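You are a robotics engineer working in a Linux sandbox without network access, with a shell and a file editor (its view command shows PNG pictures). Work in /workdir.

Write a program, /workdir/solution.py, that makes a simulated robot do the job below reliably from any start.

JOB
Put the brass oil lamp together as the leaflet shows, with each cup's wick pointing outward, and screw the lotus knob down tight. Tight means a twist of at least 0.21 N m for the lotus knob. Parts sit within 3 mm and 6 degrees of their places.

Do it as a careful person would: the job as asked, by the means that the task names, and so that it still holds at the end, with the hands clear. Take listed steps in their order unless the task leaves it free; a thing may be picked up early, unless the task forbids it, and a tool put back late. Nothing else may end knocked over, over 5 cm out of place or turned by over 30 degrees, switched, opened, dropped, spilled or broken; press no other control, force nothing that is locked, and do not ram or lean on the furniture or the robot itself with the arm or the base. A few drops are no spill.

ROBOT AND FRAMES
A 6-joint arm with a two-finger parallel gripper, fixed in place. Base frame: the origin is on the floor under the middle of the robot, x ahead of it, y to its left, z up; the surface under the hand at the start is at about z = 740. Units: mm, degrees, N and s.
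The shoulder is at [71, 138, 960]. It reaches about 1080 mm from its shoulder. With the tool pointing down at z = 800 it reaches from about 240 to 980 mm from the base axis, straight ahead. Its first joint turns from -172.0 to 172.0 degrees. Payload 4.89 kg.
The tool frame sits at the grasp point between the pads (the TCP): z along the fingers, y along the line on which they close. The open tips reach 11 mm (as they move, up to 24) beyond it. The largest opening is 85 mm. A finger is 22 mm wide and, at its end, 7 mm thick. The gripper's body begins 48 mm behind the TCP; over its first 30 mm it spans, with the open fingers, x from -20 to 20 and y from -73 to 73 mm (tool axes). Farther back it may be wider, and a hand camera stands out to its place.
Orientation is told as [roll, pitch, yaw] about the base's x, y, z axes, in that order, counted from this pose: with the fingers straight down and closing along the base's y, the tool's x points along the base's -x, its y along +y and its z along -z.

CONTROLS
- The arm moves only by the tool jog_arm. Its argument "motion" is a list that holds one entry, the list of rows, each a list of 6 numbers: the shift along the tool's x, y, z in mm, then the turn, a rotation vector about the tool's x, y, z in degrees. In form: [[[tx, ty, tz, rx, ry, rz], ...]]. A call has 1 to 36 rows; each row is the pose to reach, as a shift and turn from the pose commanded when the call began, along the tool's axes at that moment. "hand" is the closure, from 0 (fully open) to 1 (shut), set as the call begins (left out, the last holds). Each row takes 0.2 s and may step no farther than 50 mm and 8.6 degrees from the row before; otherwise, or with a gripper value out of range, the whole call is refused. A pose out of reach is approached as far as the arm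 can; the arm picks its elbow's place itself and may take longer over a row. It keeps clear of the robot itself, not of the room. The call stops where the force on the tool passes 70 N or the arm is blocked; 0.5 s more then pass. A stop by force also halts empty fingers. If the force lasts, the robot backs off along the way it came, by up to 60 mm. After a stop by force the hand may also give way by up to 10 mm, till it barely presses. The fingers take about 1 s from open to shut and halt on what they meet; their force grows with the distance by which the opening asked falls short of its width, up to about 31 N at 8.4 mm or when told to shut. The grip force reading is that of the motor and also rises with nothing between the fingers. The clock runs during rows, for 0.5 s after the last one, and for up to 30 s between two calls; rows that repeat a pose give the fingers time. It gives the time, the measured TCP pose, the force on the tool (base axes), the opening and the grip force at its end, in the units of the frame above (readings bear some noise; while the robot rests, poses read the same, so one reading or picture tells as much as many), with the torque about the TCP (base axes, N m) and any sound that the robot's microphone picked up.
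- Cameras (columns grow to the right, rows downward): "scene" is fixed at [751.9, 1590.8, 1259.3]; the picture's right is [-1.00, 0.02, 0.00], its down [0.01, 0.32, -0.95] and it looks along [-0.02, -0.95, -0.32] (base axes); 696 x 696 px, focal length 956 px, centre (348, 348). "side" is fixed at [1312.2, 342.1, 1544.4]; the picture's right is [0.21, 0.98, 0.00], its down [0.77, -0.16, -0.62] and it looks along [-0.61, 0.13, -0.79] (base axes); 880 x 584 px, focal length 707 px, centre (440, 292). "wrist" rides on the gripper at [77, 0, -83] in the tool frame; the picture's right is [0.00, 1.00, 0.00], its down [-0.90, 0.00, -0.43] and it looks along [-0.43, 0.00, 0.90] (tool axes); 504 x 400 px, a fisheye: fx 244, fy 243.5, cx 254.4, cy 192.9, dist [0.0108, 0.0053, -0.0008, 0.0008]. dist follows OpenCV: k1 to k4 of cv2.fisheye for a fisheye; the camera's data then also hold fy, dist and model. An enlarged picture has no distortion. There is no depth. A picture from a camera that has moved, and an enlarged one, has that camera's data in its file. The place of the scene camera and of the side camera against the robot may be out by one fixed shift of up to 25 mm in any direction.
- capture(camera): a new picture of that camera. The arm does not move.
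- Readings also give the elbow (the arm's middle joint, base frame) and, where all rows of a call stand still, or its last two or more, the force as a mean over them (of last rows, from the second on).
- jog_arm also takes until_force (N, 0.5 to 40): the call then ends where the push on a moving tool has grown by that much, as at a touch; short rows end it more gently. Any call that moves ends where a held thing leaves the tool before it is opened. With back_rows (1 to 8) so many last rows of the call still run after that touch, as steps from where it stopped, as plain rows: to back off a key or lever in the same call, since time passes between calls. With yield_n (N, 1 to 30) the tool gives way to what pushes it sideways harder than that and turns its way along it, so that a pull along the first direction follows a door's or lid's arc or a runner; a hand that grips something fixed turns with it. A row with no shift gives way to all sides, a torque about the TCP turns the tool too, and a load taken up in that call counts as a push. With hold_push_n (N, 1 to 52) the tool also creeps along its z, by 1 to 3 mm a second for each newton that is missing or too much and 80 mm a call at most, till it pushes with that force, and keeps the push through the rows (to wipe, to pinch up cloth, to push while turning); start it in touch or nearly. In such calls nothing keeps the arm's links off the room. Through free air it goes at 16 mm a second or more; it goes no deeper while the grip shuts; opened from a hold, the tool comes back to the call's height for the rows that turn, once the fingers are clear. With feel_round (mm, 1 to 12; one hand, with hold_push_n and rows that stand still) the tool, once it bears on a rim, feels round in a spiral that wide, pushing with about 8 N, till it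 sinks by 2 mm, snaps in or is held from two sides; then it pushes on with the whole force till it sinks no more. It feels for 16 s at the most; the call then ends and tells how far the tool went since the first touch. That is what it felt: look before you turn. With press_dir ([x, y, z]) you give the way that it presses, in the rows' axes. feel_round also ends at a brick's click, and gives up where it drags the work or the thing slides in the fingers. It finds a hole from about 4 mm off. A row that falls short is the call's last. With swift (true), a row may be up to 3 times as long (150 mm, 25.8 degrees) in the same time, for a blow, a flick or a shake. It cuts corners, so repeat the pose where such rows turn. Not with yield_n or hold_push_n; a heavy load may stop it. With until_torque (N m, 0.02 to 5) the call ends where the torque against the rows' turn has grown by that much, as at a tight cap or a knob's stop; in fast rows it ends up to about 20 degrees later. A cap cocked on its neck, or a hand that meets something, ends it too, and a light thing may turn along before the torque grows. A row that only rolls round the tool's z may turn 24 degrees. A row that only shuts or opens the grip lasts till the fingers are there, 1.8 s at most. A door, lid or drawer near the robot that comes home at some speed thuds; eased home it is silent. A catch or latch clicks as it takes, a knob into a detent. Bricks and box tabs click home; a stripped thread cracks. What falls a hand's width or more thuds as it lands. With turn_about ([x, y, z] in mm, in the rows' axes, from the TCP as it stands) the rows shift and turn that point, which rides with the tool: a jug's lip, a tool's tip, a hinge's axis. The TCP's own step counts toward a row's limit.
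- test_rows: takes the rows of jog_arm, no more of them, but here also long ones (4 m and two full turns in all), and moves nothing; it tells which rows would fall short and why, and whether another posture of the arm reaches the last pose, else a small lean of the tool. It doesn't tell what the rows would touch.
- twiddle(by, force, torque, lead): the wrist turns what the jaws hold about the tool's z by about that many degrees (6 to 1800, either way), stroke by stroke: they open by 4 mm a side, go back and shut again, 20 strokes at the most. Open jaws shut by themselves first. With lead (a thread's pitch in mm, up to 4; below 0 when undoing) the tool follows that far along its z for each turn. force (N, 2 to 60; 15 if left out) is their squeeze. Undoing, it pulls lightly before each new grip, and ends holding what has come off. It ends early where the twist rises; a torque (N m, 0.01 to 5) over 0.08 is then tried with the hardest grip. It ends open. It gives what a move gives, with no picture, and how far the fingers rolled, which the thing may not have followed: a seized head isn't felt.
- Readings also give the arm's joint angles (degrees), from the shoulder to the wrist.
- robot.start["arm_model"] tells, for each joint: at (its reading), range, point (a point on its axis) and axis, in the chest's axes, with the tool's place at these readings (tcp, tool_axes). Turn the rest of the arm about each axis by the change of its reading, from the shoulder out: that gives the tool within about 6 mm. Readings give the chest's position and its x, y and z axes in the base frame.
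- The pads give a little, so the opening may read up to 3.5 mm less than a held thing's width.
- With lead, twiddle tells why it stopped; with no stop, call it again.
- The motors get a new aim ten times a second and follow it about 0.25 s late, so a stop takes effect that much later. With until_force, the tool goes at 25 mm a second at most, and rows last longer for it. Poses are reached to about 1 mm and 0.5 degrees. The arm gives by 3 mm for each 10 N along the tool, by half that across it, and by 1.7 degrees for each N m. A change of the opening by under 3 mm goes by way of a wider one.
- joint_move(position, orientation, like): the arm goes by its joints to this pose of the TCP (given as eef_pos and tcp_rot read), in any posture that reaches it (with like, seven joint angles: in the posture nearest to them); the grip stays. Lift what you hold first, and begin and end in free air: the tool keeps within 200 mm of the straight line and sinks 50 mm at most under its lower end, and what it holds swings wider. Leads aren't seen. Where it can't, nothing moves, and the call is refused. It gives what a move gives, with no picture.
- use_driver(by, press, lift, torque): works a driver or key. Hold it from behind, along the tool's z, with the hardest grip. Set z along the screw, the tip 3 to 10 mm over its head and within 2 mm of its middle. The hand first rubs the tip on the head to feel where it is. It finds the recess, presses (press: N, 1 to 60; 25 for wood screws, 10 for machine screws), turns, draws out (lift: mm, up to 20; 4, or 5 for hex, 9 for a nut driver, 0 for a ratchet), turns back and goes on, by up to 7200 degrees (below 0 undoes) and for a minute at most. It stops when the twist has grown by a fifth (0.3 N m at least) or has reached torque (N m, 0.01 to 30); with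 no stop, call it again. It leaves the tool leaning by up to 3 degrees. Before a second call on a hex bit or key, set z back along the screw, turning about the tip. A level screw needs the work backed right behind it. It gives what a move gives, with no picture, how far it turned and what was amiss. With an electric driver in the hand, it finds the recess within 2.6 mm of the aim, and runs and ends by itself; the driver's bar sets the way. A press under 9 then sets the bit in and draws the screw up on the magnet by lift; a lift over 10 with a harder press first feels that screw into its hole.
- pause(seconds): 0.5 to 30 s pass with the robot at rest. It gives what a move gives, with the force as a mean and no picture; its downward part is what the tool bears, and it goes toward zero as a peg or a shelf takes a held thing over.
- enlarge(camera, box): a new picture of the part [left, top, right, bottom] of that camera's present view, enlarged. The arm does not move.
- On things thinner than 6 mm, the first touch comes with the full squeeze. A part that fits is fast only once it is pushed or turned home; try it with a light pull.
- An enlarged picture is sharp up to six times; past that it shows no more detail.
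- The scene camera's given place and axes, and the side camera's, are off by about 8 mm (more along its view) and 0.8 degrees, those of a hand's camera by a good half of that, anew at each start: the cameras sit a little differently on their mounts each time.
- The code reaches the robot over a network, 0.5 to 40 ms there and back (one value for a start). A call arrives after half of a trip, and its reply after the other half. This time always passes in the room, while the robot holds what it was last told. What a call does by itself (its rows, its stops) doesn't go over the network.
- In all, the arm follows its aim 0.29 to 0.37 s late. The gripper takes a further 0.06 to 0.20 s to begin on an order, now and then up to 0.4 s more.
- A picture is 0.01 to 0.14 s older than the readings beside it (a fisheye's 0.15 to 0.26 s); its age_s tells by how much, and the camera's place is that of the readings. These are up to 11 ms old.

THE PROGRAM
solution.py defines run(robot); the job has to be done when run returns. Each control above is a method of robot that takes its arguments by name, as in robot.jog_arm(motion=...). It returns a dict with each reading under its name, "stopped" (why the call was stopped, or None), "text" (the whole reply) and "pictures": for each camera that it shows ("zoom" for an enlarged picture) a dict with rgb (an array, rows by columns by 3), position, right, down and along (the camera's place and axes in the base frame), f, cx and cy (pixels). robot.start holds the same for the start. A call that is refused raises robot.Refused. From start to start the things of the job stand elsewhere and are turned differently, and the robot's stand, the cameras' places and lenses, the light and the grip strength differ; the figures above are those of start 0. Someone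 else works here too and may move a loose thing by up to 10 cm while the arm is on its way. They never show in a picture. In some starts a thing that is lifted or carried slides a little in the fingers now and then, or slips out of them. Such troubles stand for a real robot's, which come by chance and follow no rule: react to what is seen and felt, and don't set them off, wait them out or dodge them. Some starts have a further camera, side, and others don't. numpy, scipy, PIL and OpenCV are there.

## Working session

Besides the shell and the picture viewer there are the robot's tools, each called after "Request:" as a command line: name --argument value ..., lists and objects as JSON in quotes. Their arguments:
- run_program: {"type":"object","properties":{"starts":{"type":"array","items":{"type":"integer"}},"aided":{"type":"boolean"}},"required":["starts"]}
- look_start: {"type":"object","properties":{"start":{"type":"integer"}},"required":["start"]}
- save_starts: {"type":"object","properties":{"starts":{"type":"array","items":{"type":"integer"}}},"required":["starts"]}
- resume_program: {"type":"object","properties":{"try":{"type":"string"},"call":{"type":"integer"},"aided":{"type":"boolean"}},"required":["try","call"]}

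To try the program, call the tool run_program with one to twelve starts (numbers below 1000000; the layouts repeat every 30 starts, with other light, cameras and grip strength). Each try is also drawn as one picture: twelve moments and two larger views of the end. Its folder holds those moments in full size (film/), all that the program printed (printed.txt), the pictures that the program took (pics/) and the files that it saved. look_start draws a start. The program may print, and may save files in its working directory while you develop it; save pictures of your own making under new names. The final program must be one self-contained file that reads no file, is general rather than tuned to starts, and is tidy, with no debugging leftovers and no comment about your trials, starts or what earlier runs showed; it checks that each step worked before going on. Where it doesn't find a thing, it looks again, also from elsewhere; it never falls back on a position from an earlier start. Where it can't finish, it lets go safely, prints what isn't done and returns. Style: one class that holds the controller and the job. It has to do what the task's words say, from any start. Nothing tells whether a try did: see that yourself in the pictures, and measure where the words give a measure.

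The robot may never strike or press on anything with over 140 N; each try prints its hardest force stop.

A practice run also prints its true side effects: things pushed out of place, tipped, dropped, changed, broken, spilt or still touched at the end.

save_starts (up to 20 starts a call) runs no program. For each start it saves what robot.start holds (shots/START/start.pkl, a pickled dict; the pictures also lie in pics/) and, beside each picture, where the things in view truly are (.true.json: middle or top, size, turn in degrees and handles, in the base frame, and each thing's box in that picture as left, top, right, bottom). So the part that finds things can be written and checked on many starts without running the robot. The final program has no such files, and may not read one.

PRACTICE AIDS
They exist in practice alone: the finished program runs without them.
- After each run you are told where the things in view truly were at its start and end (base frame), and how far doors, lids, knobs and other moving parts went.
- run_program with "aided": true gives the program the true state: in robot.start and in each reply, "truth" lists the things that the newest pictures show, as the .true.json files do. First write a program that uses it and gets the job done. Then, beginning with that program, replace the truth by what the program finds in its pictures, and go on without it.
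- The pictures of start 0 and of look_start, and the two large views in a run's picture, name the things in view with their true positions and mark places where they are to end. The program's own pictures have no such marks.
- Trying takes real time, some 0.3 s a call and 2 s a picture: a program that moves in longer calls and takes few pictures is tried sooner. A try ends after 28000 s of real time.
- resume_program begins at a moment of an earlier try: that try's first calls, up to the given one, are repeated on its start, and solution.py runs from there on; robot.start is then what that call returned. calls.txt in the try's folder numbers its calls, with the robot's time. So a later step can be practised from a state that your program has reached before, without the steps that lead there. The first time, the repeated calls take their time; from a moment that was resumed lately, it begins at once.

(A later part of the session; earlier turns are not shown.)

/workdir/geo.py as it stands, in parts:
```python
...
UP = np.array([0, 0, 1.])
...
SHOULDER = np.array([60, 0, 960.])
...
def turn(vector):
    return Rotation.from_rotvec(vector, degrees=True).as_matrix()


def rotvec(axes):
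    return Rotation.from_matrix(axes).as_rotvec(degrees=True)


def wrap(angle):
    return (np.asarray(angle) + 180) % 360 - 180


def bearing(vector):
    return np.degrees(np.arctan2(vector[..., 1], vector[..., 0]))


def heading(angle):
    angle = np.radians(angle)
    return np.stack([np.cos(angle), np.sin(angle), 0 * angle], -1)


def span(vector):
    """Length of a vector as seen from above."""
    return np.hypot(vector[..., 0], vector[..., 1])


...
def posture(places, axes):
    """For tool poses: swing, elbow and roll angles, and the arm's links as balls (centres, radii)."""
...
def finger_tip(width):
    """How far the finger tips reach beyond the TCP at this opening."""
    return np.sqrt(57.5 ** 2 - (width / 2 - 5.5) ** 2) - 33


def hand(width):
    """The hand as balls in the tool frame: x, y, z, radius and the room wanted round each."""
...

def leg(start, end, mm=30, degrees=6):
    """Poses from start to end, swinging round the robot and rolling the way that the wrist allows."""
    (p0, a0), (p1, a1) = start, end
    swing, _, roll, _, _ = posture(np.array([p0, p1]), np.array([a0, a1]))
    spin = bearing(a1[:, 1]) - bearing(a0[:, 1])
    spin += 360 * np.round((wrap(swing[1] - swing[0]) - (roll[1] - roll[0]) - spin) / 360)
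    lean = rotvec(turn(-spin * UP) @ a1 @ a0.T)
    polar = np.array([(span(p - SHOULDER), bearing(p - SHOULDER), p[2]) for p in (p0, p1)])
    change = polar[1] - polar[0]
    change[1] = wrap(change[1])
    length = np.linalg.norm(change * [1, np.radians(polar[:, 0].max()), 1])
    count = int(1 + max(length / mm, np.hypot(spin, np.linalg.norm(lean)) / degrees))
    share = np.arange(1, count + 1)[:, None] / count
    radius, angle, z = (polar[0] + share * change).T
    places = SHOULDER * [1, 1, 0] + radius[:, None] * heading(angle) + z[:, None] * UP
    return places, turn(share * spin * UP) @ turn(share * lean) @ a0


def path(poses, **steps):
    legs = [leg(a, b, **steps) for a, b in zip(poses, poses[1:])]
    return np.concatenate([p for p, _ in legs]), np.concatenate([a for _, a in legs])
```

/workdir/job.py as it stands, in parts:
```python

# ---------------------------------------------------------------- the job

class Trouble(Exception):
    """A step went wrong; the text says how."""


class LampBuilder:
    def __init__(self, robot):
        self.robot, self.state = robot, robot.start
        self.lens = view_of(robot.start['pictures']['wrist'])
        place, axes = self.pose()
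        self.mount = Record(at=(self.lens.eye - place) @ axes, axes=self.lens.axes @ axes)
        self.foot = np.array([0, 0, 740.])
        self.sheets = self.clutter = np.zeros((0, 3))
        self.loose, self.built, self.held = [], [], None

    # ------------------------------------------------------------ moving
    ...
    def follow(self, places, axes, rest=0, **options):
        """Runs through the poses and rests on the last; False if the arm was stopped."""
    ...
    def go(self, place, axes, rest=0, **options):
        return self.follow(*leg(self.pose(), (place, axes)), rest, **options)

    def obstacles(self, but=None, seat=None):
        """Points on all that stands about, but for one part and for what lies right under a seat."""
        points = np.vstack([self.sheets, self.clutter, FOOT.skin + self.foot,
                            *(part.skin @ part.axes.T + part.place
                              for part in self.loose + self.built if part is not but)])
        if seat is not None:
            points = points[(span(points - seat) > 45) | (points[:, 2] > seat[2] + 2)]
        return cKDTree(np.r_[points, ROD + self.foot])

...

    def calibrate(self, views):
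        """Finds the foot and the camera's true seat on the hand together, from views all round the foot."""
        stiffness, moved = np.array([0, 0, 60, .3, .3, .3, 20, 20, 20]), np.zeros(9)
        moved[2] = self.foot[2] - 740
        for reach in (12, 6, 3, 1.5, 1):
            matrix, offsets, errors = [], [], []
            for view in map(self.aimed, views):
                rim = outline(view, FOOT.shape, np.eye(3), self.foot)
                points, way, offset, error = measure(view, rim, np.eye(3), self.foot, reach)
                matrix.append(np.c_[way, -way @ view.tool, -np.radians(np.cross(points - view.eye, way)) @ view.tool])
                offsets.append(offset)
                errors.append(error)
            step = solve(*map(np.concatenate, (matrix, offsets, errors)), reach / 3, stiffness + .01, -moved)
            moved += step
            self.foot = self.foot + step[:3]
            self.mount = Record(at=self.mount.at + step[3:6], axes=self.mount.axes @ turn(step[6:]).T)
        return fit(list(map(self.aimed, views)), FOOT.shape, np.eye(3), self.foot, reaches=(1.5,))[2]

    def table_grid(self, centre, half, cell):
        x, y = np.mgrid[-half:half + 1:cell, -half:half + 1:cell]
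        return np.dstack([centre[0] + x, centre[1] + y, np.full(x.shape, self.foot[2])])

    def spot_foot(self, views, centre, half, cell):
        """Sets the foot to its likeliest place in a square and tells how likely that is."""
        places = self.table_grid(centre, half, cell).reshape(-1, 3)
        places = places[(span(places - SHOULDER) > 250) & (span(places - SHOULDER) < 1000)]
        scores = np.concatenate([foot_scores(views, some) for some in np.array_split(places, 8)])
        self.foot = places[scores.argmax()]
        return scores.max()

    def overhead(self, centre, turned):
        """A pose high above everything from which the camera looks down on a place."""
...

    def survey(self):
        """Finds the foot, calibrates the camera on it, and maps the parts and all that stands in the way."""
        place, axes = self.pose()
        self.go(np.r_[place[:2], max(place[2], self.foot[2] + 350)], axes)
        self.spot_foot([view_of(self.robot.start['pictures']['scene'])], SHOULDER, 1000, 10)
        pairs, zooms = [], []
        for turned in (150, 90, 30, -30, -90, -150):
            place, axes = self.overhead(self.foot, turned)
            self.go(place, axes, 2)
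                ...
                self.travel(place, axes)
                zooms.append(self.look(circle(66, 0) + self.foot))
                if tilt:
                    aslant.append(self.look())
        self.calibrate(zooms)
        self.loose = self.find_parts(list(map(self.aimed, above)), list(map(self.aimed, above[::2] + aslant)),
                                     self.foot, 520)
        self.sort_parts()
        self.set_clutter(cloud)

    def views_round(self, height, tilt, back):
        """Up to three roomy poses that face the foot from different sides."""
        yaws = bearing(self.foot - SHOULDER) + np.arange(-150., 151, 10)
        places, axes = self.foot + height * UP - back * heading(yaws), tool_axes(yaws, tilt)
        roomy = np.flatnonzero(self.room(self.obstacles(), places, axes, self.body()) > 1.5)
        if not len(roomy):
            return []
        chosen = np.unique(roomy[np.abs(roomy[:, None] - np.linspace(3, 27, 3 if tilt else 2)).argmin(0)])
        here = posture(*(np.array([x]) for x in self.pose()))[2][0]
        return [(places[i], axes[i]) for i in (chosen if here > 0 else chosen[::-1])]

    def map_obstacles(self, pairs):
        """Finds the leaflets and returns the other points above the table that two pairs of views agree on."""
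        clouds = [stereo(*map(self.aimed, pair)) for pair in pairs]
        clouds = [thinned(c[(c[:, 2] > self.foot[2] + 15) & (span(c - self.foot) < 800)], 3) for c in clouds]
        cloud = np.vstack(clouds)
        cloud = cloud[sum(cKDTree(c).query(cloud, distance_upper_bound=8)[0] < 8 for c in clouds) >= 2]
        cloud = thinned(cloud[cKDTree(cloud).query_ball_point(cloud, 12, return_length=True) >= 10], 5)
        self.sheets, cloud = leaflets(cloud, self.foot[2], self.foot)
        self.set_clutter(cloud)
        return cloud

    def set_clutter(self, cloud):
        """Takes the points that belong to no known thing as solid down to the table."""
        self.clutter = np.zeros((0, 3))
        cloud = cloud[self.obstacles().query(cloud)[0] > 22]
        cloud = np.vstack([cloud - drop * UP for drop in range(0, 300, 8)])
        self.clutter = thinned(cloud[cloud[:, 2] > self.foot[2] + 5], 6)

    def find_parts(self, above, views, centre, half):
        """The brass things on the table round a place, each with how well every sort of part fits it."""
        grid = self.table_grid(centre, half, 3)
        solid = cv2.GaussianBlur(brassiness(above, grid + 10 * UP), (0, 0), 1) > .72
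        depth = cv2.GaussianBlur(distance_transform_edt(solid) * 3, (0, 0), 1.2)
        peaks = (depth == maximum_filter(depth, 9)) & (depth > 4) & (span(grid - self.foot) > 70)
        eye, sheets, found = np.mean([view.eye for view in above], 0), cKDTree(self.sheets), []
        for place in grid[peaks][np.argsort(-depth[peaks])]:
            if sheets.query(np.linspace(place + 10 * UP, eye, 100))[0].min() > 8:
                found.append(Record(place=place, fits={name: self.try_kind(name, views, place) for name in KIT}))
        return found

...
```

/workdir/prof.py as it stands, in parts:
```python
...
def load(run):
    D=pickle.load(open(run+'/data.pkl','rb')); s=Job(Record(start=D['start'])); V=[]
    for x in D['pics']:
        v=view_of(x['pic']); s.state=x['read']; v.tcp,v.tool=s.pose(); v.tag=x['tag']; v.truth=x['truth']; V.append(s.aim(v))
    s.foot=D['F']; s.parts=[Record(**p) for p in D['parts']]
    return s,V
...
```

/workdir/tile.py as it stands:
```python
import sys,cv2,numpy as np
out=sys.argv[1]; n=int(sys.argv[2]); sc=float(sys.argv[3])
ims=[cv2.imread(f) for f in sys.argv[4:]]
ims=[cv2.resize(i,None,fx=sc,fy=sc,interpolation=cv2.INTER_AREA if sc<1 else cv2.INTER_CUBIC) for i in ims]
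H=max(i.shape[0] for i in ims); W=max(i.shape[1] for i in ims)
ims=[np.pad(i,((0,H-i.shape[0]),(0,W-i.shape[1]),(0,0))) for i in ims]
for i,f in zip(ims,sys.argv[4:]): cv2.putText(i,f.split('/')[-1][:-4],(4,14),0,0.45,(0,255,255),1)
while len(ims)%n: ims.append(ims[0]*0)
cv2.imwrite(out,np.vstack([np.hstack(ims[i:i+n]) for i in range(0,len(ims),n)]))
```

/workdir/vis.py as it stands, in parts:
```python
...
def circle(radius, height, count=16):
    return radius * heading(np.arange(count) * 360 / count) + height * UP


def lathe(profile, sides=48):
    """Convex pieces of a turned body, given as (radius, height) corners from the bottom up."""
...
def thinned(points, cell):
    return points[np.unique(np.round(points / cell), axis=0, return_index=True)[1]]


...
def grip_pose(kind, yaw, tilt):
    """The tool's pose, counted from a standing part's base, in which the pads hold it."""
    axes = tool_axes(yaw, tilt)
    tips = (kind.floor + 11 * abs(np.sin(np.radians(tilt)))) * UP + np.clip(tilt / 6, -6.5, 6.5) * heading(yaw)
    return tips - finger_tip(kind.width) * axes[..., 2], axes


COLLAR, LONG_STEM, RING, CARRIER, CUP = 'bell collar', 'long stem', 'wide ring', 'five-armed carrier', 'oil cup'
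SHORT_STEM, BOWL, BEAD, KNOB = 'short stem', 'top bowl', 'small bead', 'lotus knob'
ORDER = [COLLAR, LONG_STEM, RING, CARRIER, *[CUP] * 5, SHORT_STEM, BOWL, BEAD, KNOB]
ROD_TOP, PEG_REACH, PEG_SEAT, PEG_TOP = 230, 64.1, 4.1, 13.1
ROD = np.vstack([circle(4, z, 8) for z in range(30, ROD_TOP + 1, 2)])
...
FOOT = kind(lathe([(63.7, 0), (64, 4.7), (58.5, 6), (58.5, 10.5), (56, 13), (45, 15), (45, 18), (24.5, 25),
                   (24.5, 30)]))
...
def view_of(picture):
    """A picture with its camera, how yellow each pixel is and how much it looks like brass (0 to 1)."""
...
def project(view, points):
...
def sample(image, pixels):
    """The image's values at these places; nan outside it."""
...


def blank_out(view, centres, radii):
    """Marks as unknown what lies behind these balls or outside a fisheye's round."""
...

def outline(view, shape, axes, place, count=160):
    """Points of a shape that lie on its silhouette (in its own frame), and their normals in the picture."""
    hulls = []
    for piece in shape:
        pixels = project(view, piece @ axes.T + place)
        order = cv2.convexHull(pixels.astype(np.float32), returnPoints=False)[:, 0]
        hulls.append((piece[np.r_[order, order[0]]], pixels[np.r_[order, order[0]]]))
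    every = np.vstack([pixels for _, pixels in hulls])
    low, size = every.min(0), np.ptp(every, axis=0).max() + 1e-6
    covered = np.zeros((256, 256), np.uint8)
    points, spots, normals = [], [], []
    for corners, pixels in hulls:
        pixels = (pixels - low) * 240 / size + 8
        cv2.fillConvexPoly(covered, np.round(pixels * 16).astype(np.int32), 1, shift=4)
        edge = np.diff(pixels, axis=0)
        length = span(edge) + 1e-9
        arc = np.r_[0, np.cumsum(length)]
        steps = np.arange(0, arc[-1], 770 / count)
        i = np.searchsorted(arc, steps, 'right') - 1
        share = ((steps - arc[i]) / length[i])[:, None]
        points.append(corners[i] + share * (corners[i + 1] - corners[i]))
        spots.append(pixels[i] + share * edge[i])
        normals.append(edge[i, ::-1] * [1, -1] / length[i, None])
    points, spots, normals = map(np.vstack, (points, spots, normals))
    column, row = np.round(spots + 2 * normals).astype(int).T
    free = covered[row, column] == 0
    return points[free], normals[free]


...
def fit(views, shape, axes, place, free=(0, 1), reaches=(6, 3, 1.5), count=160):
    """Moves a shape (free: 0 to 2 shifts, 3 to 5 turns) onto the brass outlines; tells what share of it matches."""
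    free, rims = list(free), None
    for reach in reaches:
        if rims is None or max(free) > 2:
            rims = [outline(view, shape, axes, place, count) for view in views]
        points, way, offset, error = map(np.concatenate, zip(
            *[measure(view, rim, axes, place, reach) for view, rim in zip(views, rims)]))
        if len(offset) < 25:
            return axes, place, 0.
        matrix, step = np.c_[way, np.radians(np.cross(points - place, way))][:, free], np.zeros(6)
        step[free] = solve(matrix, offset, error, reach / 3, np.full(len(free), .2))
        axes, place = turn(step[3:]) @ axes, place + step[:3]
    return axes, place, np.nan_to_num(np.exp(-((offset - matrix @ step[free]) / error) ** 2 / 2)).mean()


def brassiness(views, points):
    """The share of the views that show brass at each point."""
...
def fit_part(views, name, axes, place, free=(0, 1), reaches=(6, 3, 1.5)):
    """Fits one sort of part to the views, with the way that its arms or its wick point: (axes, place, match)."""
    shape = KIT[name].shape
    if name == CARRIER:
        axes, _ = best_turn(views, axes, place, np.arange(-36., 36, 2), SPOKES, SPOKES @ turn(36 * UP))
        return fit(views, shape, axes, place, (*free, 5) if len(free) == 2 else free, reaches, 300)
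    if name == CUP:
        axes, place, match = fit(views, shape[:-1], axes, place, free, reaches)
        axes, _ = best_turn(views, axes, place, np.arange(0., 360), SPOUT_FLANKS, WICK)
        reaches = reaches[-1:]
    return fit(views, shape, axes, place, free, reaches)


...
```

```bash
cd /workdir && python3 - <<'E'
j=open('job.py').read()
head=j[:j.index('    def obstacles(self')]
cal=j[j.index('    def calibrate(self'):j.index('    def survey(self')]
mapo=j[j.index('    def views_round(self'):j.index('    def find_parts(self')]
head=head.replace('''# ---------------------------------------------------------------- the job

''','''# ---------------------------------------------------------------- the job

STATIONS = (150, 90, 30, -30, -90, -150)
TILTS = (0, 6, -6, 12, -12, 20, -20, 28, -28, 36, 42, 48)
YAWS = np.arange(0., 360, 6)


def thing(name, axes, place):
    return Record(name=name, axes=axes, place=place, skin=(KIT[name] if name else STRANGER).skin)


def points_of(things):
    return np.vstack([np.zeros((0, 3)), *(each.skin @ each.axes.T + each.place for each in things)])


''')
new=head+'''    def creep(self, place, axes, force=4):
        """Goes straight to a pose, slowly at both ends; False if the tool met something on the way."""
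        here = self.pose()[0]
        length = np.linalg.norm(place - here) + 1e-6
        marks = np.unique(np.clip(np.r_[2:9:2, 40:length - 10:40, length - np.arange(0, 9, 1.5)], 1, None) / length)
        places = here + np.minimum(marks, 1)[:, None] * (place - here)
        return self.follow(places, np.array([axes] * len(places)), until_force=force)

    def rise(self, height):
        place, axes = self.pose()
        if not self.go(place + height * UP, axes):
            raise Trouble(self.state['stopped'])

    def fingers(self, width):
        self.go(*self.pose(), hand=1 - np.clip(width, 0, 85) / 85)

    def obstacles(self, but=None, seat=None, extra=()):
        """Points on all that stands about, but for one part and for what lies right under a seat."""
        things = [each for each in (*self.loose, *self.built, *extra) if each is not but]
        points = np.vstack([self.sheets, self.clutter, FOOT.skin + self.foot, points_of(things)])
        if seat is not None:
            points = points[(span(points - seat) > 45) | (points[:, 2] > seat[2] + 2)]
        return cKDTree(np.r_[points, ROD + self.foot])

    def room(self, obstacles, places, axes, balls):
        """For each pose, the least share of the wanted room that is left round arm and hand; -9 if out of reach."""
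        swing, bend, roll, centres, radii = posture(places, axes)
        able = (bend > 8) & (bend < 150) & (np.abs(roll) < 170) & (np.abs(swing) < 168)
        share = np.where(able, 2., -9)
        grip = places[able, None] + balls[:, :3] @ axes[able].swapaxes(1, 2)
        for centres, radii, wanted in ((centres[able], radii, 15), (grip, balls[:, 3], balls[:, 4])):
            height = centres[..., 2] - self.foot[2] + np.where(radii < 10, 3 * wanted, 0)
            gaps = obstacles.query(centres, distance_upper_bound=np.max(radii + 2 * wanted))[0]
            share[able] = np.minimum(share[able], ((np.minimum(gaps, height) - radii) / wanted).min(1))
        return share

    def carried(self):
        """The held part as it is in the room."""
        tcp, tool = self.pose()
        return thing(self.held.name, tool @ self.held.axes, tcp + tool @ self.held.place)

    def body(self, width=None):
        """The hand and what it holds, as balls in the tool frame."""
        balls = hand(np.clip(width or self.state['gripper_width'], 0, 85))
        if self.held:
            skin = thinned(points_of([self.held]), 8)
            balls = np.r_[balls, np.c_[skin, np.tile([4, 5], (len(skin), 1))]]
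        return balls

    def travel(self, place, axes, width=None):
        """Goes to a pose by the straight way or, where that is too tight, by a way round."""
        obstacles, balls = self.obstacles(), self.body(width) * [1, 1, 1, 1, 3]
        ends = [self.pose(), (place, axes)]
        first, last = self.room(obstacles, *map(np.array, zip(*ends)), balls)

        def margin(poses, **steps):
            places, frames = path(poses, **steps)
            need = np.minimum(first + np.linalg.norm(places - poses[0][0], axis=1) / 200,
                              last + np.linalg.norm(places - place, axis=1) / 200)
            room = self.room(obstacles, places, frames, balls)
            return (room - need.clip(None, 1)).min() + 2 * min(0, room.min() - min(0, first, last))

        line = leg(*ends, mm=10, degrees=2)
        random, best, best_margin = np.random.default_rng(0), ends, -np.inf
        for attempt in range(300):
            vias, bold = [], min(attempt / 40, 1)
            if attempt:
                top = max(ends[0][0][2], place[2]) + random.uniform(-20, 40 + 150 * bold)
                for i in np.sort(random.beta(.4, .4, 2) * (len(line[0]) - 1)).astype(int):
                    via = line[0][i] + random.normal(0, 70 * bold, 3)
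                    vias.append((np.r_[via[:2], top], line[1][i]))
            poses = [ends[0], *vias, ends[1]]
            if margin(poses, mm=60, degrees=16) > best_margin and (found := margin(poses, mm=12, degrees=3)) > best_margin:
                best, best_margin = poses, found
            if best_margin > -.1 - attempt / 1000:
                break
        if best_margin < -1:
            raise Trouble('no free way for the arm')
        options = {'hand': 1 - width / 85} if width else {}
        for pose in best[1:]:
            if not self.go(*pose, rest=2 * (pose is best[-1]), **options):
                raise Trouble(self.state['stopped'])

    # ------------------------------------------------------------ looking

    def aimed(self, view):
        view.eye, view.axes = view.tcp + view.tool @ self.mount.at, self.mount.axes @ view.tool.T
        return view

    def look(self, points=None, hide=(), past_hand=True):
        """A picture of the hand's camera, enlarged round the points if given; blank at the hand and what is to hide."""
        tcp, tool = self.pose()
        if points is None:
            picture = self.robot.capture(camera='wrist')['pictures']['wrist']
        else:
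            self.lens.tcp, self.lens.tool = tcp, tool
            pixels, size = project(self.aimed(self.lens), points), np.array(self.lens.grey.shape[::-1])
            half = int(np.clip(np.ptp(pixels, axis=0).max() * .6 + 4, 42, size.min() / 2))
            middle = np.clip((pixels.min(0) + pixels.max(0)) / 2, half, size - half).astype(int)
            box = np.r_[middle - half, middle + half].tolist()
            picture = self.robot.enlarge(camera='wrist', box=box)['pictures']['zoom']
        view = view_of(picture)
        view.tcp, view.tool = tcp, tool
        self.aimed(view)
        others = thinned(points_of(hide), 6)
        balls = self.body()[:None if past_hand else 0]
        blank_out(view, np.r_[tcp + balls[:, :3] @ tool.T, others], np.r_[balls[:, 3], np.full(len(others), 2.5)])
        return view

'''+cal+'''    def lamp(self):
        return [Record(skin=FOOT.skin, axes=np.eye(3), place=self.foot), *self.built]

    def survey(self):
        """Finds the foot, calibrates the camera on it, and maps all that stands in the way."""
        place, axes = self.pose()
        self.go(np.r_[place[:2], max(place[2], self.foot[2] + 350)], axes)
        self.spot_foot([view_of(self.robot.capture(camera='scene')['pictures']['scene'])], SHOULDER, 1000, 10)
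        pairs, zooms = [], []
        for turned in STATIONS:
            place, axes = self.overhead(self.foot, turned)
            self.go(place, axes, 2)
            first = self.look()
            self.spot_foot([first], self.foot, 30 if pairs else 200, 5)
            zooms.append(self.look(circle(80, 0) + self.foot))
            self.go(place - 45 * axes[:, 1] - 15 * UP, axes, 2)
            pairs.append((first, self.look()))
        if self.calibrate(zooms) < .5:
            raise Trouble('the lamp foot was not found')
        self.map_obstacles(pairs)
        for height, tilt, back in ((ROD_TOP + 30, 36, 15), (115, 36, 80), (105, 0, 100)):
            for place, axes in self.views_round(height, tilt, back):
                self.travel(place, axes)
                zooms.append(self.look(circle(66, 0) + self.foot))
                _, found, match = fit(zooms[-1:], FOOT.shape, np.eye(3), self.foot, (0, 1, 2))
                if match < .3 or span(found - self.foot) > 8:
                    raise Trouble('the lamp foot is no longer where it was')
        self.calibrate(zooms)

'''+mapo.replace('''        """Finds the leaflets and returns the other points above the table that two pairs of views agree on."""''','''        """Finds the leaflets and the other points above the table that two pairs of views agree on."""''').replace('''        self.set_clutter(cloud)
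        return cloud
''','''        self.cloud = cloud
        self.set_clutter()
''').replace('def set_clutter(self, cloud):','def set_clutter(self):').replace('''        cloud = cloud[self.obstacles().query(cloud)[0] > 22]
        cloud = np.vstack([cloud - drop''','''        self.cloud = self.cloud[self.obstacles().query(self.cloud)[0] > 22]
        cloud = np.vstack([self.cloud - drop''')+'''    def fit_lamp(self, views, reaches=(6, 3, 1.5)):
        """Fits the lamp as far as it is built: (turn, place, match)."""
        shape = FOOT.shape + [piece @ part.axes.T + part.place - self.foot
                              for part in self.built for piece in KIT[part.name].shape]
        return fit(views, shape, np.eye(3), self.foot, (0, 1, 5) if len(self.built) > 3 else (0, 1), reaches, 300)

    def move_lamp(self, axes, place):
        for part in self.built:
            part.axes, part.place = axes @ part.axes, place + axes @ (part.place - self.foot)
        self.foot = place

    def take_stock(self):
        """Finds the brass things on the table from above and names them from enlarged views."""
        stations, above, zooms = [self.overhead(self.foot, turned) for turned in STATIONS], [], []
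        for pose in stations:
            self.travel(*pose)
            above.append(self.look(hide=self.lamp()))
        places = self.brass_spots(above)
        for i in (5, 3, 1, 0, 2, 4):
            fresh = []
            for place in places:
                if shows(above[i], place) and sum(shows(view, place) for view in zooms) < 3 \\
                        and not any(shows(view, place) for view in fresh):
                    if not fresh:
                        self.travel(*stations[i])
                    fresh.append(self.look(circle(80, 10) + place, self.lamp()))
            zooms += fresh
        self.loose = self.name_parts(places, zooms)
        self.set_clutter()

    def brass_spots(self, views):
        """The places on the table round the lamp where something of brass stands."""
        grid = self.table_grid(self.foot, 550, 3)
        solid = cv2.GaussianBlur(brassiness(views, grid + 10 * UP), (0, 0), 1) > .72
        depth = cv2.GaussianBlur(distance_transform_edt(solid) * 3, (0, 0), 1.2)
        peaks = (depth == maximum_filter(depth, 9)) & (depth > 4) & (span(grid - self.foot) > 70)
        eye, sheets = np.mean([view.eye for view in views], 0), cKDTree(self.sheets)
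        return [place for place in grid[peaks][np.argsort(-depth[peaks])]
                if sheets.query(np.linspace(place + 10 * UP, eye, 100))[0].min() > 8]

    def name_parts(self, places, zooms):
        """Names the things at these places so that they best make up what is still to be built in."""
        wanted, things = ORDER[len(self.built):], []
        fits = [{name: fit_part([view for view in zooms if shows(view, place)], name, np.eye(3), place,
                                reaches=(9, 4, 2, 1.5)) for name in set(wanted)} for place in places]
        matches = np.array([[found[name][2] for name in wanted] for found in fits]).reshape(-1, len(wanted))
        self.notes = (places, fits)
        for flat in np.argsort(-matches, axis=None):
            i, j = divmod(flat, len(wanted))
            axes, place, match = fits[i][wanted[j]]
            if match > .35 and wanted.count(wanted[j]) > sum(each.name == wanted[j] for each in things) \\
                    and cKDTree(points_of(things)).query(place + 5 * UP)[0] > 15:
                things.append(thing(wanted[j], axes, place))
        for place in places:
            if cKDTree(points_of(things)).query(place + 5 * UP)[0] > 15:
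                things.append(thing(None, np.eye(3), place))
        return things

    # ------------------------------------------------------------ choosing a grip

    def grip_room(self, obstacles, kind, place, tilt, heights, spread):
        """For each of the yaws, the room round the robot while it grips a part at these heights above a place."""
        offsets, axes = grip_pose(kind, YAWS, tilt)
        room, balls = np.full(len(YAWS), 1.), hand(min(kind.width + spread, 85))
        for height in heights:
            if (fair := room > -1).any():
                room[fair] = np.minimum(room[fair], self.room(obstacles, place + offsets[fair] + height * UP,
                                                              axes[fair], balls))
        return room

    def plan(self, parts, seat, extra=()):
        """The roomiest way to take one of the parts and to set it on the seat."""
        kind, best = KIT[parts[0].name], Record(score=-np.inf)
        takes = [self.obstacles(but=part, extra=extra) for part in parts]
        puts = self.obstacles(but=parts[0], seat=seat.place)
        turned = YAWS - YAWS[:, None]
        here = bearing(self.pose()[1][:, 1]) - 90
        effort = (np.abs(wrap(YAWS - here))[:, None] + np.abs(wrap(turned))) / 30000
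        for tilt in TILTS:
            if best.score > .9 - abs(tilt) / 200:
                break
            put = self.grip_room(puts, kind, seat.place, tilt, np.linspace(0, seat.depth + 25, 7), 8)
            for part, obstacles in zip(parts, takes) if put.max() > -1 else ():
                take = self.grip_room(obstacles, kind, part.place, tilt, (0, 20, 45, 70), 14)
                yaw = bearing(part.axes[:, 0])
                if part.name == CUP:
                    take[np.abs(np.abs(wrap(YAWS - yaw)) - 90) < 54] = -9
                room = np.minimum(take[:, None], put)
                if seat.yaw is not None:
                    room[np.abs(wrap((yaw + turned - seat.yaw) * seat.folds)) > 3 * seat.folds] = -9
                score = room - effort - abs(tilt) / 200
                i, j = np.unravel_index(score.argmax(), score.shape)
                if score[i, j] > best.score:
                    end = yaw + turned[i, j]
                    if seat.yaw is not None:
                        end -= wrap((end - seat.yaw) * seat.folds) / seat.folds
                    best = Record(score=score[i, j], room=room[i, j], part=part, tilt=tilt, yaw=YAWS[i], end=end)
        return best

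    # ------------------------------------------------------------ handling parts

    def take(self, way):
        """Grips a standing part and lifts it."""
        part, kind = way.part, KIT[way.part.name]
        offset, axes = grip_pose(kind, way.yaw, way.tilt)
        width = min(kind.width + 14, 85)
        self.travel(part.place + offset + (kind.height - kind.floor + 45) * UP, axes, width)
        view = self.look(points_of([part]), [each for each in self.loose + self.lamp() if each is not part])
        found = fit_part([view], part.name, part.axes, part.place)
        self.note('seen', part=part, found=found)
        if found[2] < .3:
            raise Trouble(f'the {part.name} is not where it was')
        part.place = found[1]
        if part.name == CARRIER or abs(way.tilt) < 15:
            part.axes = found[0]
        if not self.creep(part.place + offset, axes):
            raise Trouble(f'the fingers met something on the way to the {part.name}')
        self.fingers(0)
        self.note('gripped')
        if abs(self.state['gripper_width'] - kind.width + 1.5) > 4:
            raise Trouble(f'the fingers did not close on the {part.name}')
        tcp, tool = self.pose()
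        self.held = thing(part.name, tool.T @ part.axes, (part.place - tcp) @ tool * [1, 0, 1])
        self.held.home = part
        self.loose = [each for each in self.loose if each is not part]
        self.held.seen = self.see_held()
        self.rise(45)

    def see_held(self):
        """How the held part seems to lie in the hand: (axes, place, match)."""
        view = self.look(points_of([self.carried()]), past_hand=False)
        view.eye, view.axes = self.mount.at, self.mount.axes
        found = fit_part([view], self.held.name, self.held.axes, self.held.place, (0, 2, 4))
        self.note('held', found=found)
        return found

    def holding(self, place, yaw):
        """The tool's pose that holds the part upright at a place."""
        tool = turn(yaw * UP) @ self.held.axes.T
        return place - tool @ self.held.place, tool

    def settle(self, place, axes):
        for _ in range(5):
            tcp, tool = self.pose()
            error = tcp + tool @ self.held.place - place - axes @ self.held.place
            self.note('settle', error=error)
            if span(error) < .35:
                break
            self.go(place, axes, 2)

    def put(self, seat, yaw):
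        """Lowers the held part onto the rod, a peg or the table, and lets go."""
        name = self.held.name
        self.travel(*self.holding(seat.place + (seat.depth + 25) * UP, yaw))
        self.see_held()
        self.note('lamp', found=self.fit_lamp([self.look(points_of(self.lamp()), self.loose)]))
        over = self.holding(seat.place + (seat.depth + 3) * UP, yaw)
        self.creep(*over)
        self.settle(*over)
        self.creep(*self.holding(seat.place - 3 * UP, yaw))
        part = self.carried()
        self.note('lowered', miss=part.place - seat.place)
        if name == KNOB:
            return
        if abs(part.place[2] - seat.place[2]) > 3:
            raise Trouble(f'the {name} did not go home')
        self.fingers(KIT[name].width + 10)
        self.held = None
        self.built.append(thing(name, turn(yaw * UP), seat.place))
        self.rise(seat.depth + KIT[name].height + 25)
        self.note('placed')

    def next_seat(self, name):
        far = bearing(self.foot - SHOULDER)
        if name == CUP:
            carrier, cups = self.built[3], self.built[4:]
            yaws = bearing(carrier.axes[:, 0]) + np.arange(0, 360, 72)
            yaws = [yaw for yaw in yaws if all(abs(wrap(yaw - bearing(cup.axes[:, 0]))) > 36 for cup in cups)]
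            yaw = min(yaws, key=lambda yaw: abs(wrap(yaw - far)))
            return Record(place=carrier.place + PEG_REACH * heading(yaw) + PEG_SEAT * UP, depth=PEG_TOP - PEG_SEAT,
                          yaw=yaw, folds=1)
        height = FOOT.height + sum(KIT[part.name].height for part in self.built if part.name != CUP)
        return Record(place=self.foot + height * UP, depth=ROD_TOP - height, yaw=far + 36 if name == CARRIER else None,
                      folds=5)

    def check_lamp(self):
        views = []
        for turned in (-60, 60):
            self.travel(*self.overhead(self.foot, turned))
            views.append(self.look(points_of(self.lamp()), self.loose))
        found = self.fit_lamp(views)
        self.note('check', found=found, views=views)
        self.move_lamp(*found[:2])

    def note(self, *args, **more):
        pass

    def add(self, name):
        seat = self.next_seat(name)
        parts = [part for part in self.loose if part.name == name]
        if not parts:
            raise Trouble(f'the {name} was not found')
        way = self.plan(parts, seat)
        self.note('plan', way=way)
        if way.room < .1:
            raise Trouble(f'there is no room to take the {name}')
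        self.take(way)
        self.put(seat, way.end)
        if name in (CARRIER, CUP):
            self.check_lamp()
'''
open('job.py','w').write(new)
v=open('vis.py').read()
v=v.replace('''KIT = {''','''STRANGER = kind(lathe([(27, 0), (27, 60)]))
KIT = {''')
v=v.replace('''def outline(view''','''def shows(view, place):
    """Whether a small thing that stands at a place is wholly in view."""
    return not np.isnan(sample(view.brass, project(view, place + np.r_[circle(22, 0, 8), circle(18, 35, 8)]))).any()


def outline(view''')
v=v.replace('''    free, rims = list(free), None
    for reach in reaches:''','''    free, rims = list(free), None
    if not views:
        return axes, place, 0.
    for reach in reaches:''')
v=v.replace('''    shape = KIT[name].shape
    if name == CARRIER:''','''    shape = KIT[name].shape
    if name == CARRIER and views:''').replace("    if name == CUP:\n        axes, place, match = fit(","    if name == CUP and views:\n        axes, place, match = fit(")
open('vis.py','w').write(v)
g=open('geo.py').read().replace('def leg(start, end, mm=30, degrees=6):','def leg(start, end, mm=32, degrees=7):')
open('geo.py','w').write(g)
E
cat > dev.py <<'E'
import pickle,time,os,traceback
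class Tape:
    """records every reply so that the run can be replayed offline"""
    def __init__(s,robot): s.r=robot; s.start=robot.start; s.Refused=robot.Refused; s.log=[]; s.truth={}; s.see(robot.start)
    def see(s,r):
        for t in r.get('truth') or []:
            old=[k for k in s.truth if k[0]==t['name'] and (t['name'] not in('oil cup','leaflet') or span(np.array(k[1])-t['centre'])<30)]
            for k in old: del s.truth[k]
            s.truth[t['name'],tuple(t['centre'])]=t
    def __getattr__(s,n):
        def call(**k):
            r=getattr(s.r,n)(**k); s.see(r); s.log.append((n,k,r)); return r
        return call
def R(x,n=1): return np.round(np.asarray(x,float),n).tolist()
class Dev(LampBuilder):
    snaps={}; base=0
    def n(s): return s.base+len(s.robot.log)
    def snap(s): s.snaps[s.n()]=pickle.dumps({k:v for k,v in s.__dict__.items() if k not in('robot','notes','base')}); print('SNAP',s.n())
    def note(s,what,part=None,found=None,error=None,miss=None,way=None,views=None,**more):
        o=[f'[{s.n()} {s.state["clock"]:.0f}s]',what]
        if what=='seen': o+=[R(found[1]-part.place,2),R(found[2],2),'dyaw',R(rotvec(found[0]@part.axes.T)[2])]
        if what=='held': o+=[R(found[1]-s.held.place,2),R(rotvec(found[0]@s.held.axes.T)),R(found[2],2)]
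        if what in('lamp','check'): o+=[R(found[1]-s.foot,2),R(rotvec(found[0])[2]),R(found[2],2)]
        if what=='settle': o+=[R(error,2)]
        if what=='lowered': o+=[R(miss),s.state['wrist_force'],s.state['stopped']]
        if what=='gripped': o+=[s.state['gripper_width'],s.state['grasp_force'],s.state['wrist_force']]
        if what=='plan': o+=[way.part.name,'room',R(way.room,2),'tilt',way.tilt,'yaw',way.yaw,'end',R(way.end)] if hasattr(way,'part') else []
        if what=='placed':
            b=s.built[-1]; ts=[t for t in s.state.get('truth') or [] if t['name']==b.name]
            if ts: t=min(ts,key=lambda t:span(b.place-t['centre'])); o+=[R(b.place),R(bearing(b.axes[:,0])),'true',t['centre'],t['yaw'],t['tilt'],t['foot_top_z']]
        o+=[f'{k}={R(v,2) if not isinstance(v,str) else v}' for k,v in more.items()]
        print(*o)
def finish(s,robot):
    pickle.dump(dict(start=robot.start,log=s.robot.log,truth=list(s.robot.truth.values()),snaps=s.snaps),open('tape.pkl','wb'))
E
cat > dev_run.py <<'E'
def run(robot):
    s=Dev(Tape(robot))
    try:
        s.survey(); s.snap(); s.take_stock()
        print([t.name for t in s.loose])
        for name in ORDER:
            s.snap(); s.add(name)
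        s.snap()
    except Exception: print(traceback.format_exc()[-700:])
    finally: finish(s,robot)
E
cat geo.py vis.py job.py dev.py dev_run.py > solution.py; python3 -c "import solution"
```

```text
(no output)
```

Request:
run_program --starts '[3,6]' --aided true

```text
start 3: the program ran to its end; ended at 138 s after 102 calls; force stops 0; side effects: none; picture: runs/016_start3/film.png
truly, at the start (base frame, mm): lamp foot middle [193.0, 773.0, 855.0], turned -42.0 degrees; bell collar middle [405.0, 814.0, 752.0], turned -52.0 degrees; long stem middle [371.0, 726.0, 765.0], turned 66.0 degrees; wide ring middle [437.0, 727.0, 749.0], turned -4.0 degrees; five-armed carrier middle [368.0, 576.0, 751.0], turned 175.0 degrees; short stem middle [249.0, 643.0, 758.0], turned 118.0 degrees; top bowl middle [179.0, 549.0, 753.0], turned 179.0 degrees; small bead middle [25.0, 619.0, 747.0], turned 129.0 degrees; oil cup middle [49.0, 841.0, 754.0], turned -123.0 degrees; oil cup middle [-1.0, 751.0, 754.0], turned 52.0 degrees; oil cup middle [-39.0, 553.0, 754.0], turned -12.0 degrees; oil cup middle [-84.0, 779.0, 754.0], turned -90.0 degrees; oil cup middle [40.0, 527.0, 754.0], turned -84.0 degrees; lotus knob middle [-56.0, 660.0, 766.0], turned -124.0 degrees; leaflet middle [161.0, 362.0, 873.0], turned 178.0 degrees; star die middle [-170.0, 545.0, 748.0], turned 0.0 degrees
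truly, at the end (base frame, mm): lamp foot middle [193.0, 773.0, 855.0], turned -42.0 degrees; bell collar middle [446.0, 777.0, 752.0], turned -55.0 degrees; long stem middle [371.0, 726.0, 765.0], turned 66.0 degrees; wide ring middle [437.0, 727.0, 749.0], turned -4.0 degrees; five-armed carrier middle [368.0, 576.0, 751.0], turned 175.0 degrees; short stem middle [249.0, 643.0, 758.0], turned 118.0 degrees; top bowl middle [179.0, 549.0, 753.0], turned 179.0 degrees; small bead middle [25.0, 619.0, 747.0], turned 129.0 degrees; oil cup middle [49.0, 841.0, 754.0], turned -123.0 degrees; oil cup middle [-1.0, 751.0, 754.0], turned 52.0 degrees; oil cup middle [-39.0, 553.0, 754.0], turned -12.0 degrees; oil cup middle [-84.0, 779.0, 754.0], turned -90.0 degrees; oil cup middle [40.0, 527.0, 754.0], turned -84.0 degrees; lotus knob middle [-56.0, 660.0, 766.0], turned -124.0 degrees
SNAP 52
['top bowl', 'short stem', 'five-armed carrier', 'wide ring', 'bell collar', 'small bead', 'long stem', 'lotus knob', 'oil cup', 'oil cup', 'oil cup', 'oil cup', None, None, None, None]
SNAP 98
[98 117s] plan bell collar room 1.0 tilt 36 yaw 108.0 end 0.0
[100 132s] seen [-0.27, -0.26, 0.0] 0.79 dyaw 0.0
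[102 138s] gripped 0.2 19.4 [0.4, 0.5, -0.9]
Traceback (most recent call last):
  File "solution.py", line 923, in run
    s.snap(); s.add(name)
              ~~~~~^^^^^^
  File "solution.py", line 879, in add
    self.take(way)
    ~~~~~~~~~^^^^^
  File "solution.py", line 793, in take
    raise Trouble(f'the fingers did not close on the {part.name}')
<run_path>.Trouble: the fingers did not close on the bell collar

start 6: the program ran to its end; ended at 145 s after 101 calls; force stops 0; side effects: none; picture: runs/016_start6/film.png
truly, at the start (base frame, mm): lamp foot middle [619.0, -171.0, 855.0], turned -27.0 degrees; bell collar middle [851.0, -270.0, 752.0], turned -164.0 degrees; long stem middle [820.0, -393.0, 765.0], turned -148.0 degrees; wide ring middle [710.0, -305.0, 749.0], turned 155.0 degrees; five-armed carrier middle [551.0, -426.0, 751.0], turned 111.0 degrees; short stem middle [755.0, -190.0, 758.0], turned -74.0 degrees; top bowl middle [528.0, 25.0, 753.0], turned 90.0 degrees; small bead middle [601.0, 90.0, 747.0], turned 132.0 degrees; oil cup middle [687.0, -25.0, 754.0], turned -2.0 degrees; oil cup middle [756.0, -5.0, 754.0], turned -83.0 degrees; oil cup middle [843.0, -135.0, 754.0], turned 65.0 degrees; oil cup middle [761.0, 78.0, 754.0], turned -6.0 degrees; oil cup middle [756.0, -376.0, 754.0], turned -86.0 degrees; lotus knob middle [845.0, 67.0, 766.0], turned 154.0 degrees; wooden piston middle [630.0, 180.0, 776.0], turned -90.0 degrees; press barrel middle [715.0, 180.0, 768.0], turned -90.0 degrees
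truly, at the end (base frame, mm): lamp foot middle [619.0, -171.0, 855.0], turned -27.0 degrees; bell collar middle [850.0, -274.0, 752.0], turned -153.0 degrees; long stem middle [820.0, -393.0, 765.0], turned -148.0 degrees; wide ring middle [710.0, -305.0, 749.0], turned 155.0 degrees; five-armed carrier middle [551.0, -426.0, 751.0], turned 111.0 degrees; short stem middle [755.0, -190.0, 758.0], turned -74.0 degrees; top bowl middle [528.0, 25.0, 753.0], turned 90.0 degrees; small bead middle [601.0, 90.0, 747.0], turned 132.0 degrees; oil cup middle [687.0, -25.0, 754.0], turned -2.0 degrees; oil cup middle [756.0, -5.0, 754.0], turned -83.0 degrees; oil cup middle [843.0, -135.0, 754.0], turned 65.0 degrees; oil cup middle [761.0, 78.0, 754.0], turned -6.0 degrees; oil cup middle [756.0, -376.0, 754.0], turned -86.0 degrees; lotus knob middle [845.0, 67.0, 766.0], turned 154.0 degrees
SNAP 52
['top bowl', 'five-armed carrier', 'short stem', 'bell collar', 'oil cup', 'long stem', 'small bead', 'oil cup', 'wide ring', 'lotus knob', 'oil cup', 'oil cup', 'oil cup', None, None, None]
SNAP 94
[94 116s] plan bell collar room 1.0 tilt 36 yaw 234.0 end 12.0
[97 136s] seen [-0.11, 0.19, 0.0] 0.76 dyaw 0.0
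[99 143s] gripped 42.1 38.4 [1.8, -0.2, 3.0]
[100 143s] held [-0.46, 0.0, 0.91] [0.0, 2.9, -0.0] 0.47
Traceback (most recent call last):
  File "solution.py", line 923, in run
    s.snap(); s.add(name)
              ~~~~~^^^^^^
  File "solution.py", line 879, in add
    self.take(way)
    ~~~~~~~~~^^^^^
  File "solution.py", line 799, in take
    self.rise(45)
    ~~~~~~~~~^^^^
  File "solution.py", line 478, in rise
    raise Trouble(self.state['stopped'])
<run_path>.Trouble: stopped in row 2: the held thing left the tool; the commanded pose is now the measured one
```

```bash
cd /workdir && ls runs/016_start6/pics | tail -6; python3 tile.py v/a.png 2 1 runs/016_start6/pics/097_zoom.png runs/016_start6/pics/100_zoom.png; python3 -c "
import pickle
d=pickle.load(open('runs/016_start6/tape.pkl','rb'))
for n,k,r in d['log'][-5:]:
    if n=='jog_arm': print(k.get('hand'),k['motion'][0][-1],r['eef_pos'],r['tcp_rot'],r['gripper_width'],r['wrist_force'],r['stopped'],[ (t['centre'],t['yaw'],t['tilt']) for t in r['truth'] if t['name']=='bell collar'])
"
```

```text
109_zoom.json
109_zoom.png
113_zoom.json
113_zoom.png
117_zoom.json
117_zoom.png
None [39.86938918225114, 0.031974205611706, 52.994534800408, -0.017133476749834557, -0.2998580617135685, -0.16237250254263966] [855.9, -263.2, 767.2] [0.0, -36.2, -125.6] 58.6 [-0.5, -0.2, 0.0] None [([851.0, -270.0, 752.0], -164.0, 0)]
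1.0 [0.0, 0.0, 0.0, 0.0, 0.0, 0.0] [856.0, -263.2, 768.6] [-0.2, -36.2, -125.5] 42.1 [1.8, -0.2, 3.0] None [([850.0, -270.0, 753.0], -162.0, 2)]
None [-26.577255042896642, -0.12675677200263719, -36.312992813944376, 0.0, 0.0, 0.0] [856.3, -263.1, 811.2] [0.2, -36.2, -126.0] 0.1 [1.0, 0.4, -1.1] stopped in row 2: the held thing left the tool; the commanded pose is now the measured one [([850.0, -274.0, 752.0], -153.0, 0)][ WARN:0@0.024] global loadsave.cpp:275 findDecoder imread_('runs/016_start6/pics/097_zoom.png'): can't open/read file: check file path/integrity
Traceback (most recent call last):
  File "/workdir/tile.py", line 4, in <module>
    ims=[cv2.resize(i,None,fx=sc,fy=sc,interpolation=cv2.INTER_AREA if sc<1 else cv2.INTER_CUBIC) for i in ims]
         ~~~~~~~~~~^^^^^^^^^^^^^^^^^^^^^^^^^^^^^^^^^^^^^^^^^^^^^^^^^^^^^^^^^^^^^^^^^^^^^^^^^^^^^^
cv2.error: OpenCV(4.12.0) /io/opencv/modules/imgproc/src/resize.cpp:4208: error: (-215:Assertion failed) !ssize.empty() in function 'resize'
```

View /workdir/v/a.png

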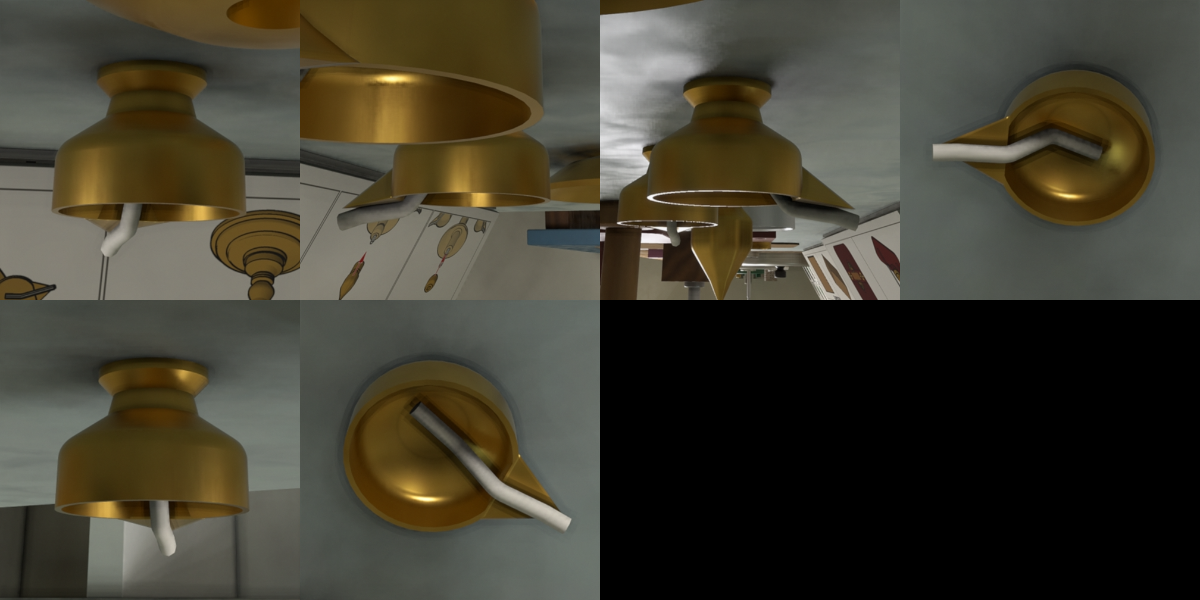

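```bash
cd /workdir && python3 tile.py v/a.png 2 1 runs/016_start6/pics/113_zoom.png runs/016_start6/pics/117_zoom.png; ls runs/016_start6/film
```

```text
00_0s.png
01_6s.png
02_13s.png
03_27s.png
04_51s.png
05_65s.png
06_73s.png
07_86s.png
08_98s.png
09_113s.png
10_132s.png
11_145s.png
```

View /workdir/v/a.png

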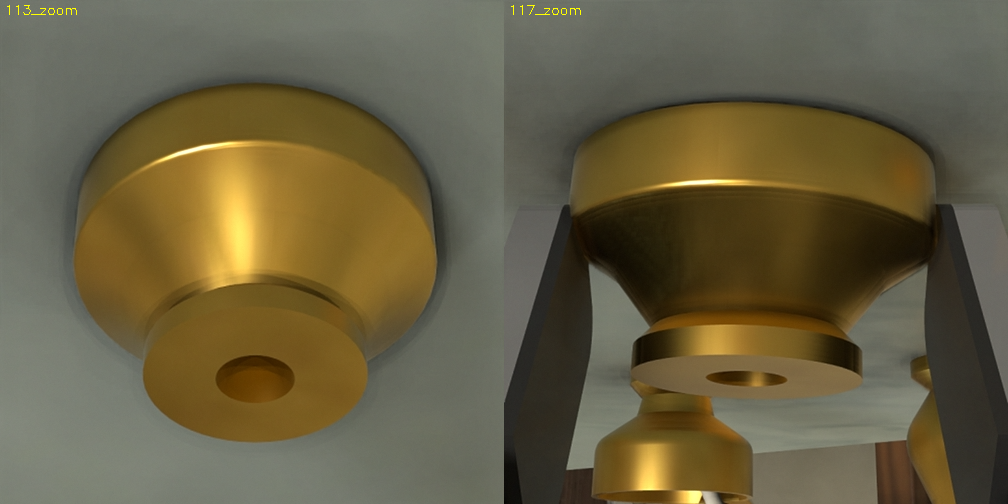

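```bash
cd /workdir && cat > ov.py <<'E'
from replay import *
def load(run,n=None):
    d=pickle.load(open(run+'/tape.pkl','rb')); s=LampBuilder.__new__(LampBuilder)
    k=max(x for x in d['snaps'] if n is None or x<=n); s.__dict__.update(pickle.loads(d['snaps'][k])); return d,s
def view_at(d,s,i):
    """view of log entry i"""
    j=i
    while 'eef_pos' not in d['log'][j][2]: j-=1
    s.state=d['log'][j][2]; pic=list(d['log'][i][2]['pictures'].values())[0]
    v=view_of(pic); v.tcp,v.tool=s.pose(); s.aimed(v); v.rgb=pic['rgb'].copy(); v.pic=pic; return v
def draw(v,pts,col=(255,0,0),r=1):
    for p in project(v,pts): cv2.circle(v.rgb,(int(p[0]),int(p[1])),r,col,-1)
def rim(v,shape,ax,pl,col=(0,255,0)): draw(v,outline(v,shape,ax,pl)[0]@ax.T+pl,col)
def save(vs,n=3,size=None):
    ims=[v.rgb if size is None else cv2.resize(v.rgb,(size,size),interpolation=cv2.INTER_AREA) for v in vs]
    while len(ims)%n: ims.append(ims[0]*0)
    cv2.imwrite('v/a.png',np.vstack([np.hstack(ims[i:i+n]) for i in range(0,len(ims),n)])[...,::-1])
E
cat > t8.py <<'E'
from ov import *
d,s=load('runs/016_start6'); v=view_at(d,s,99); w=s.state['gripper_width']; t=finger_tip(w)
print(s.mount, s.foot, s.pose(), v.pic['position'], v.eye)
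for sg in (-1,1):
    for a,b in (((11,sg*w/2,t),(-11,sg*w/2,t)),((11,sg*w/2,t),(11,sg*w/2,t-37)),((11,sg*w/2,t),(11,sg*(w/2+7),t))): draw(v,v.tcp+np.linspace(a,b,12)@v.tool.T)
p=[p for p in s.loose if p.name==COLLAR][0]; rim(v,KIT[COLLAR].shape,p.axes,p.place)
v.rgb=cv2.resize(v.rgb,None,fx=1.6,fy=1.6); save([v],1)
E
python3 t8.py
```

```text
namespace(at=array([ 80.81331773,   0.84405255, -81.44462674]), axes=array([[ 3.37101299e-07,  9.99996207e-01, -2.75426665e-03],
       [-9.05350517e-01, -1.16933571e-03, -4.24663483e-01],
       [-4.24665093e-01,  2.49371989e-03,  9.05347083e-01]])) [ 619.29936521 -171.49228033  739.96853569] (array([ 856. , -263.2,  768.6]), array([[ 0.46860424,  0.81291338, -0.34580616],
       [ 0.65695891, -0.5823778 , -0.47879128],
       [-0.59060567, -0.00281682, -0.8069554 ]])) [ 921.2 -174.4  790.3] [ 922.71965852 -171.60555116  786.591     ]
```

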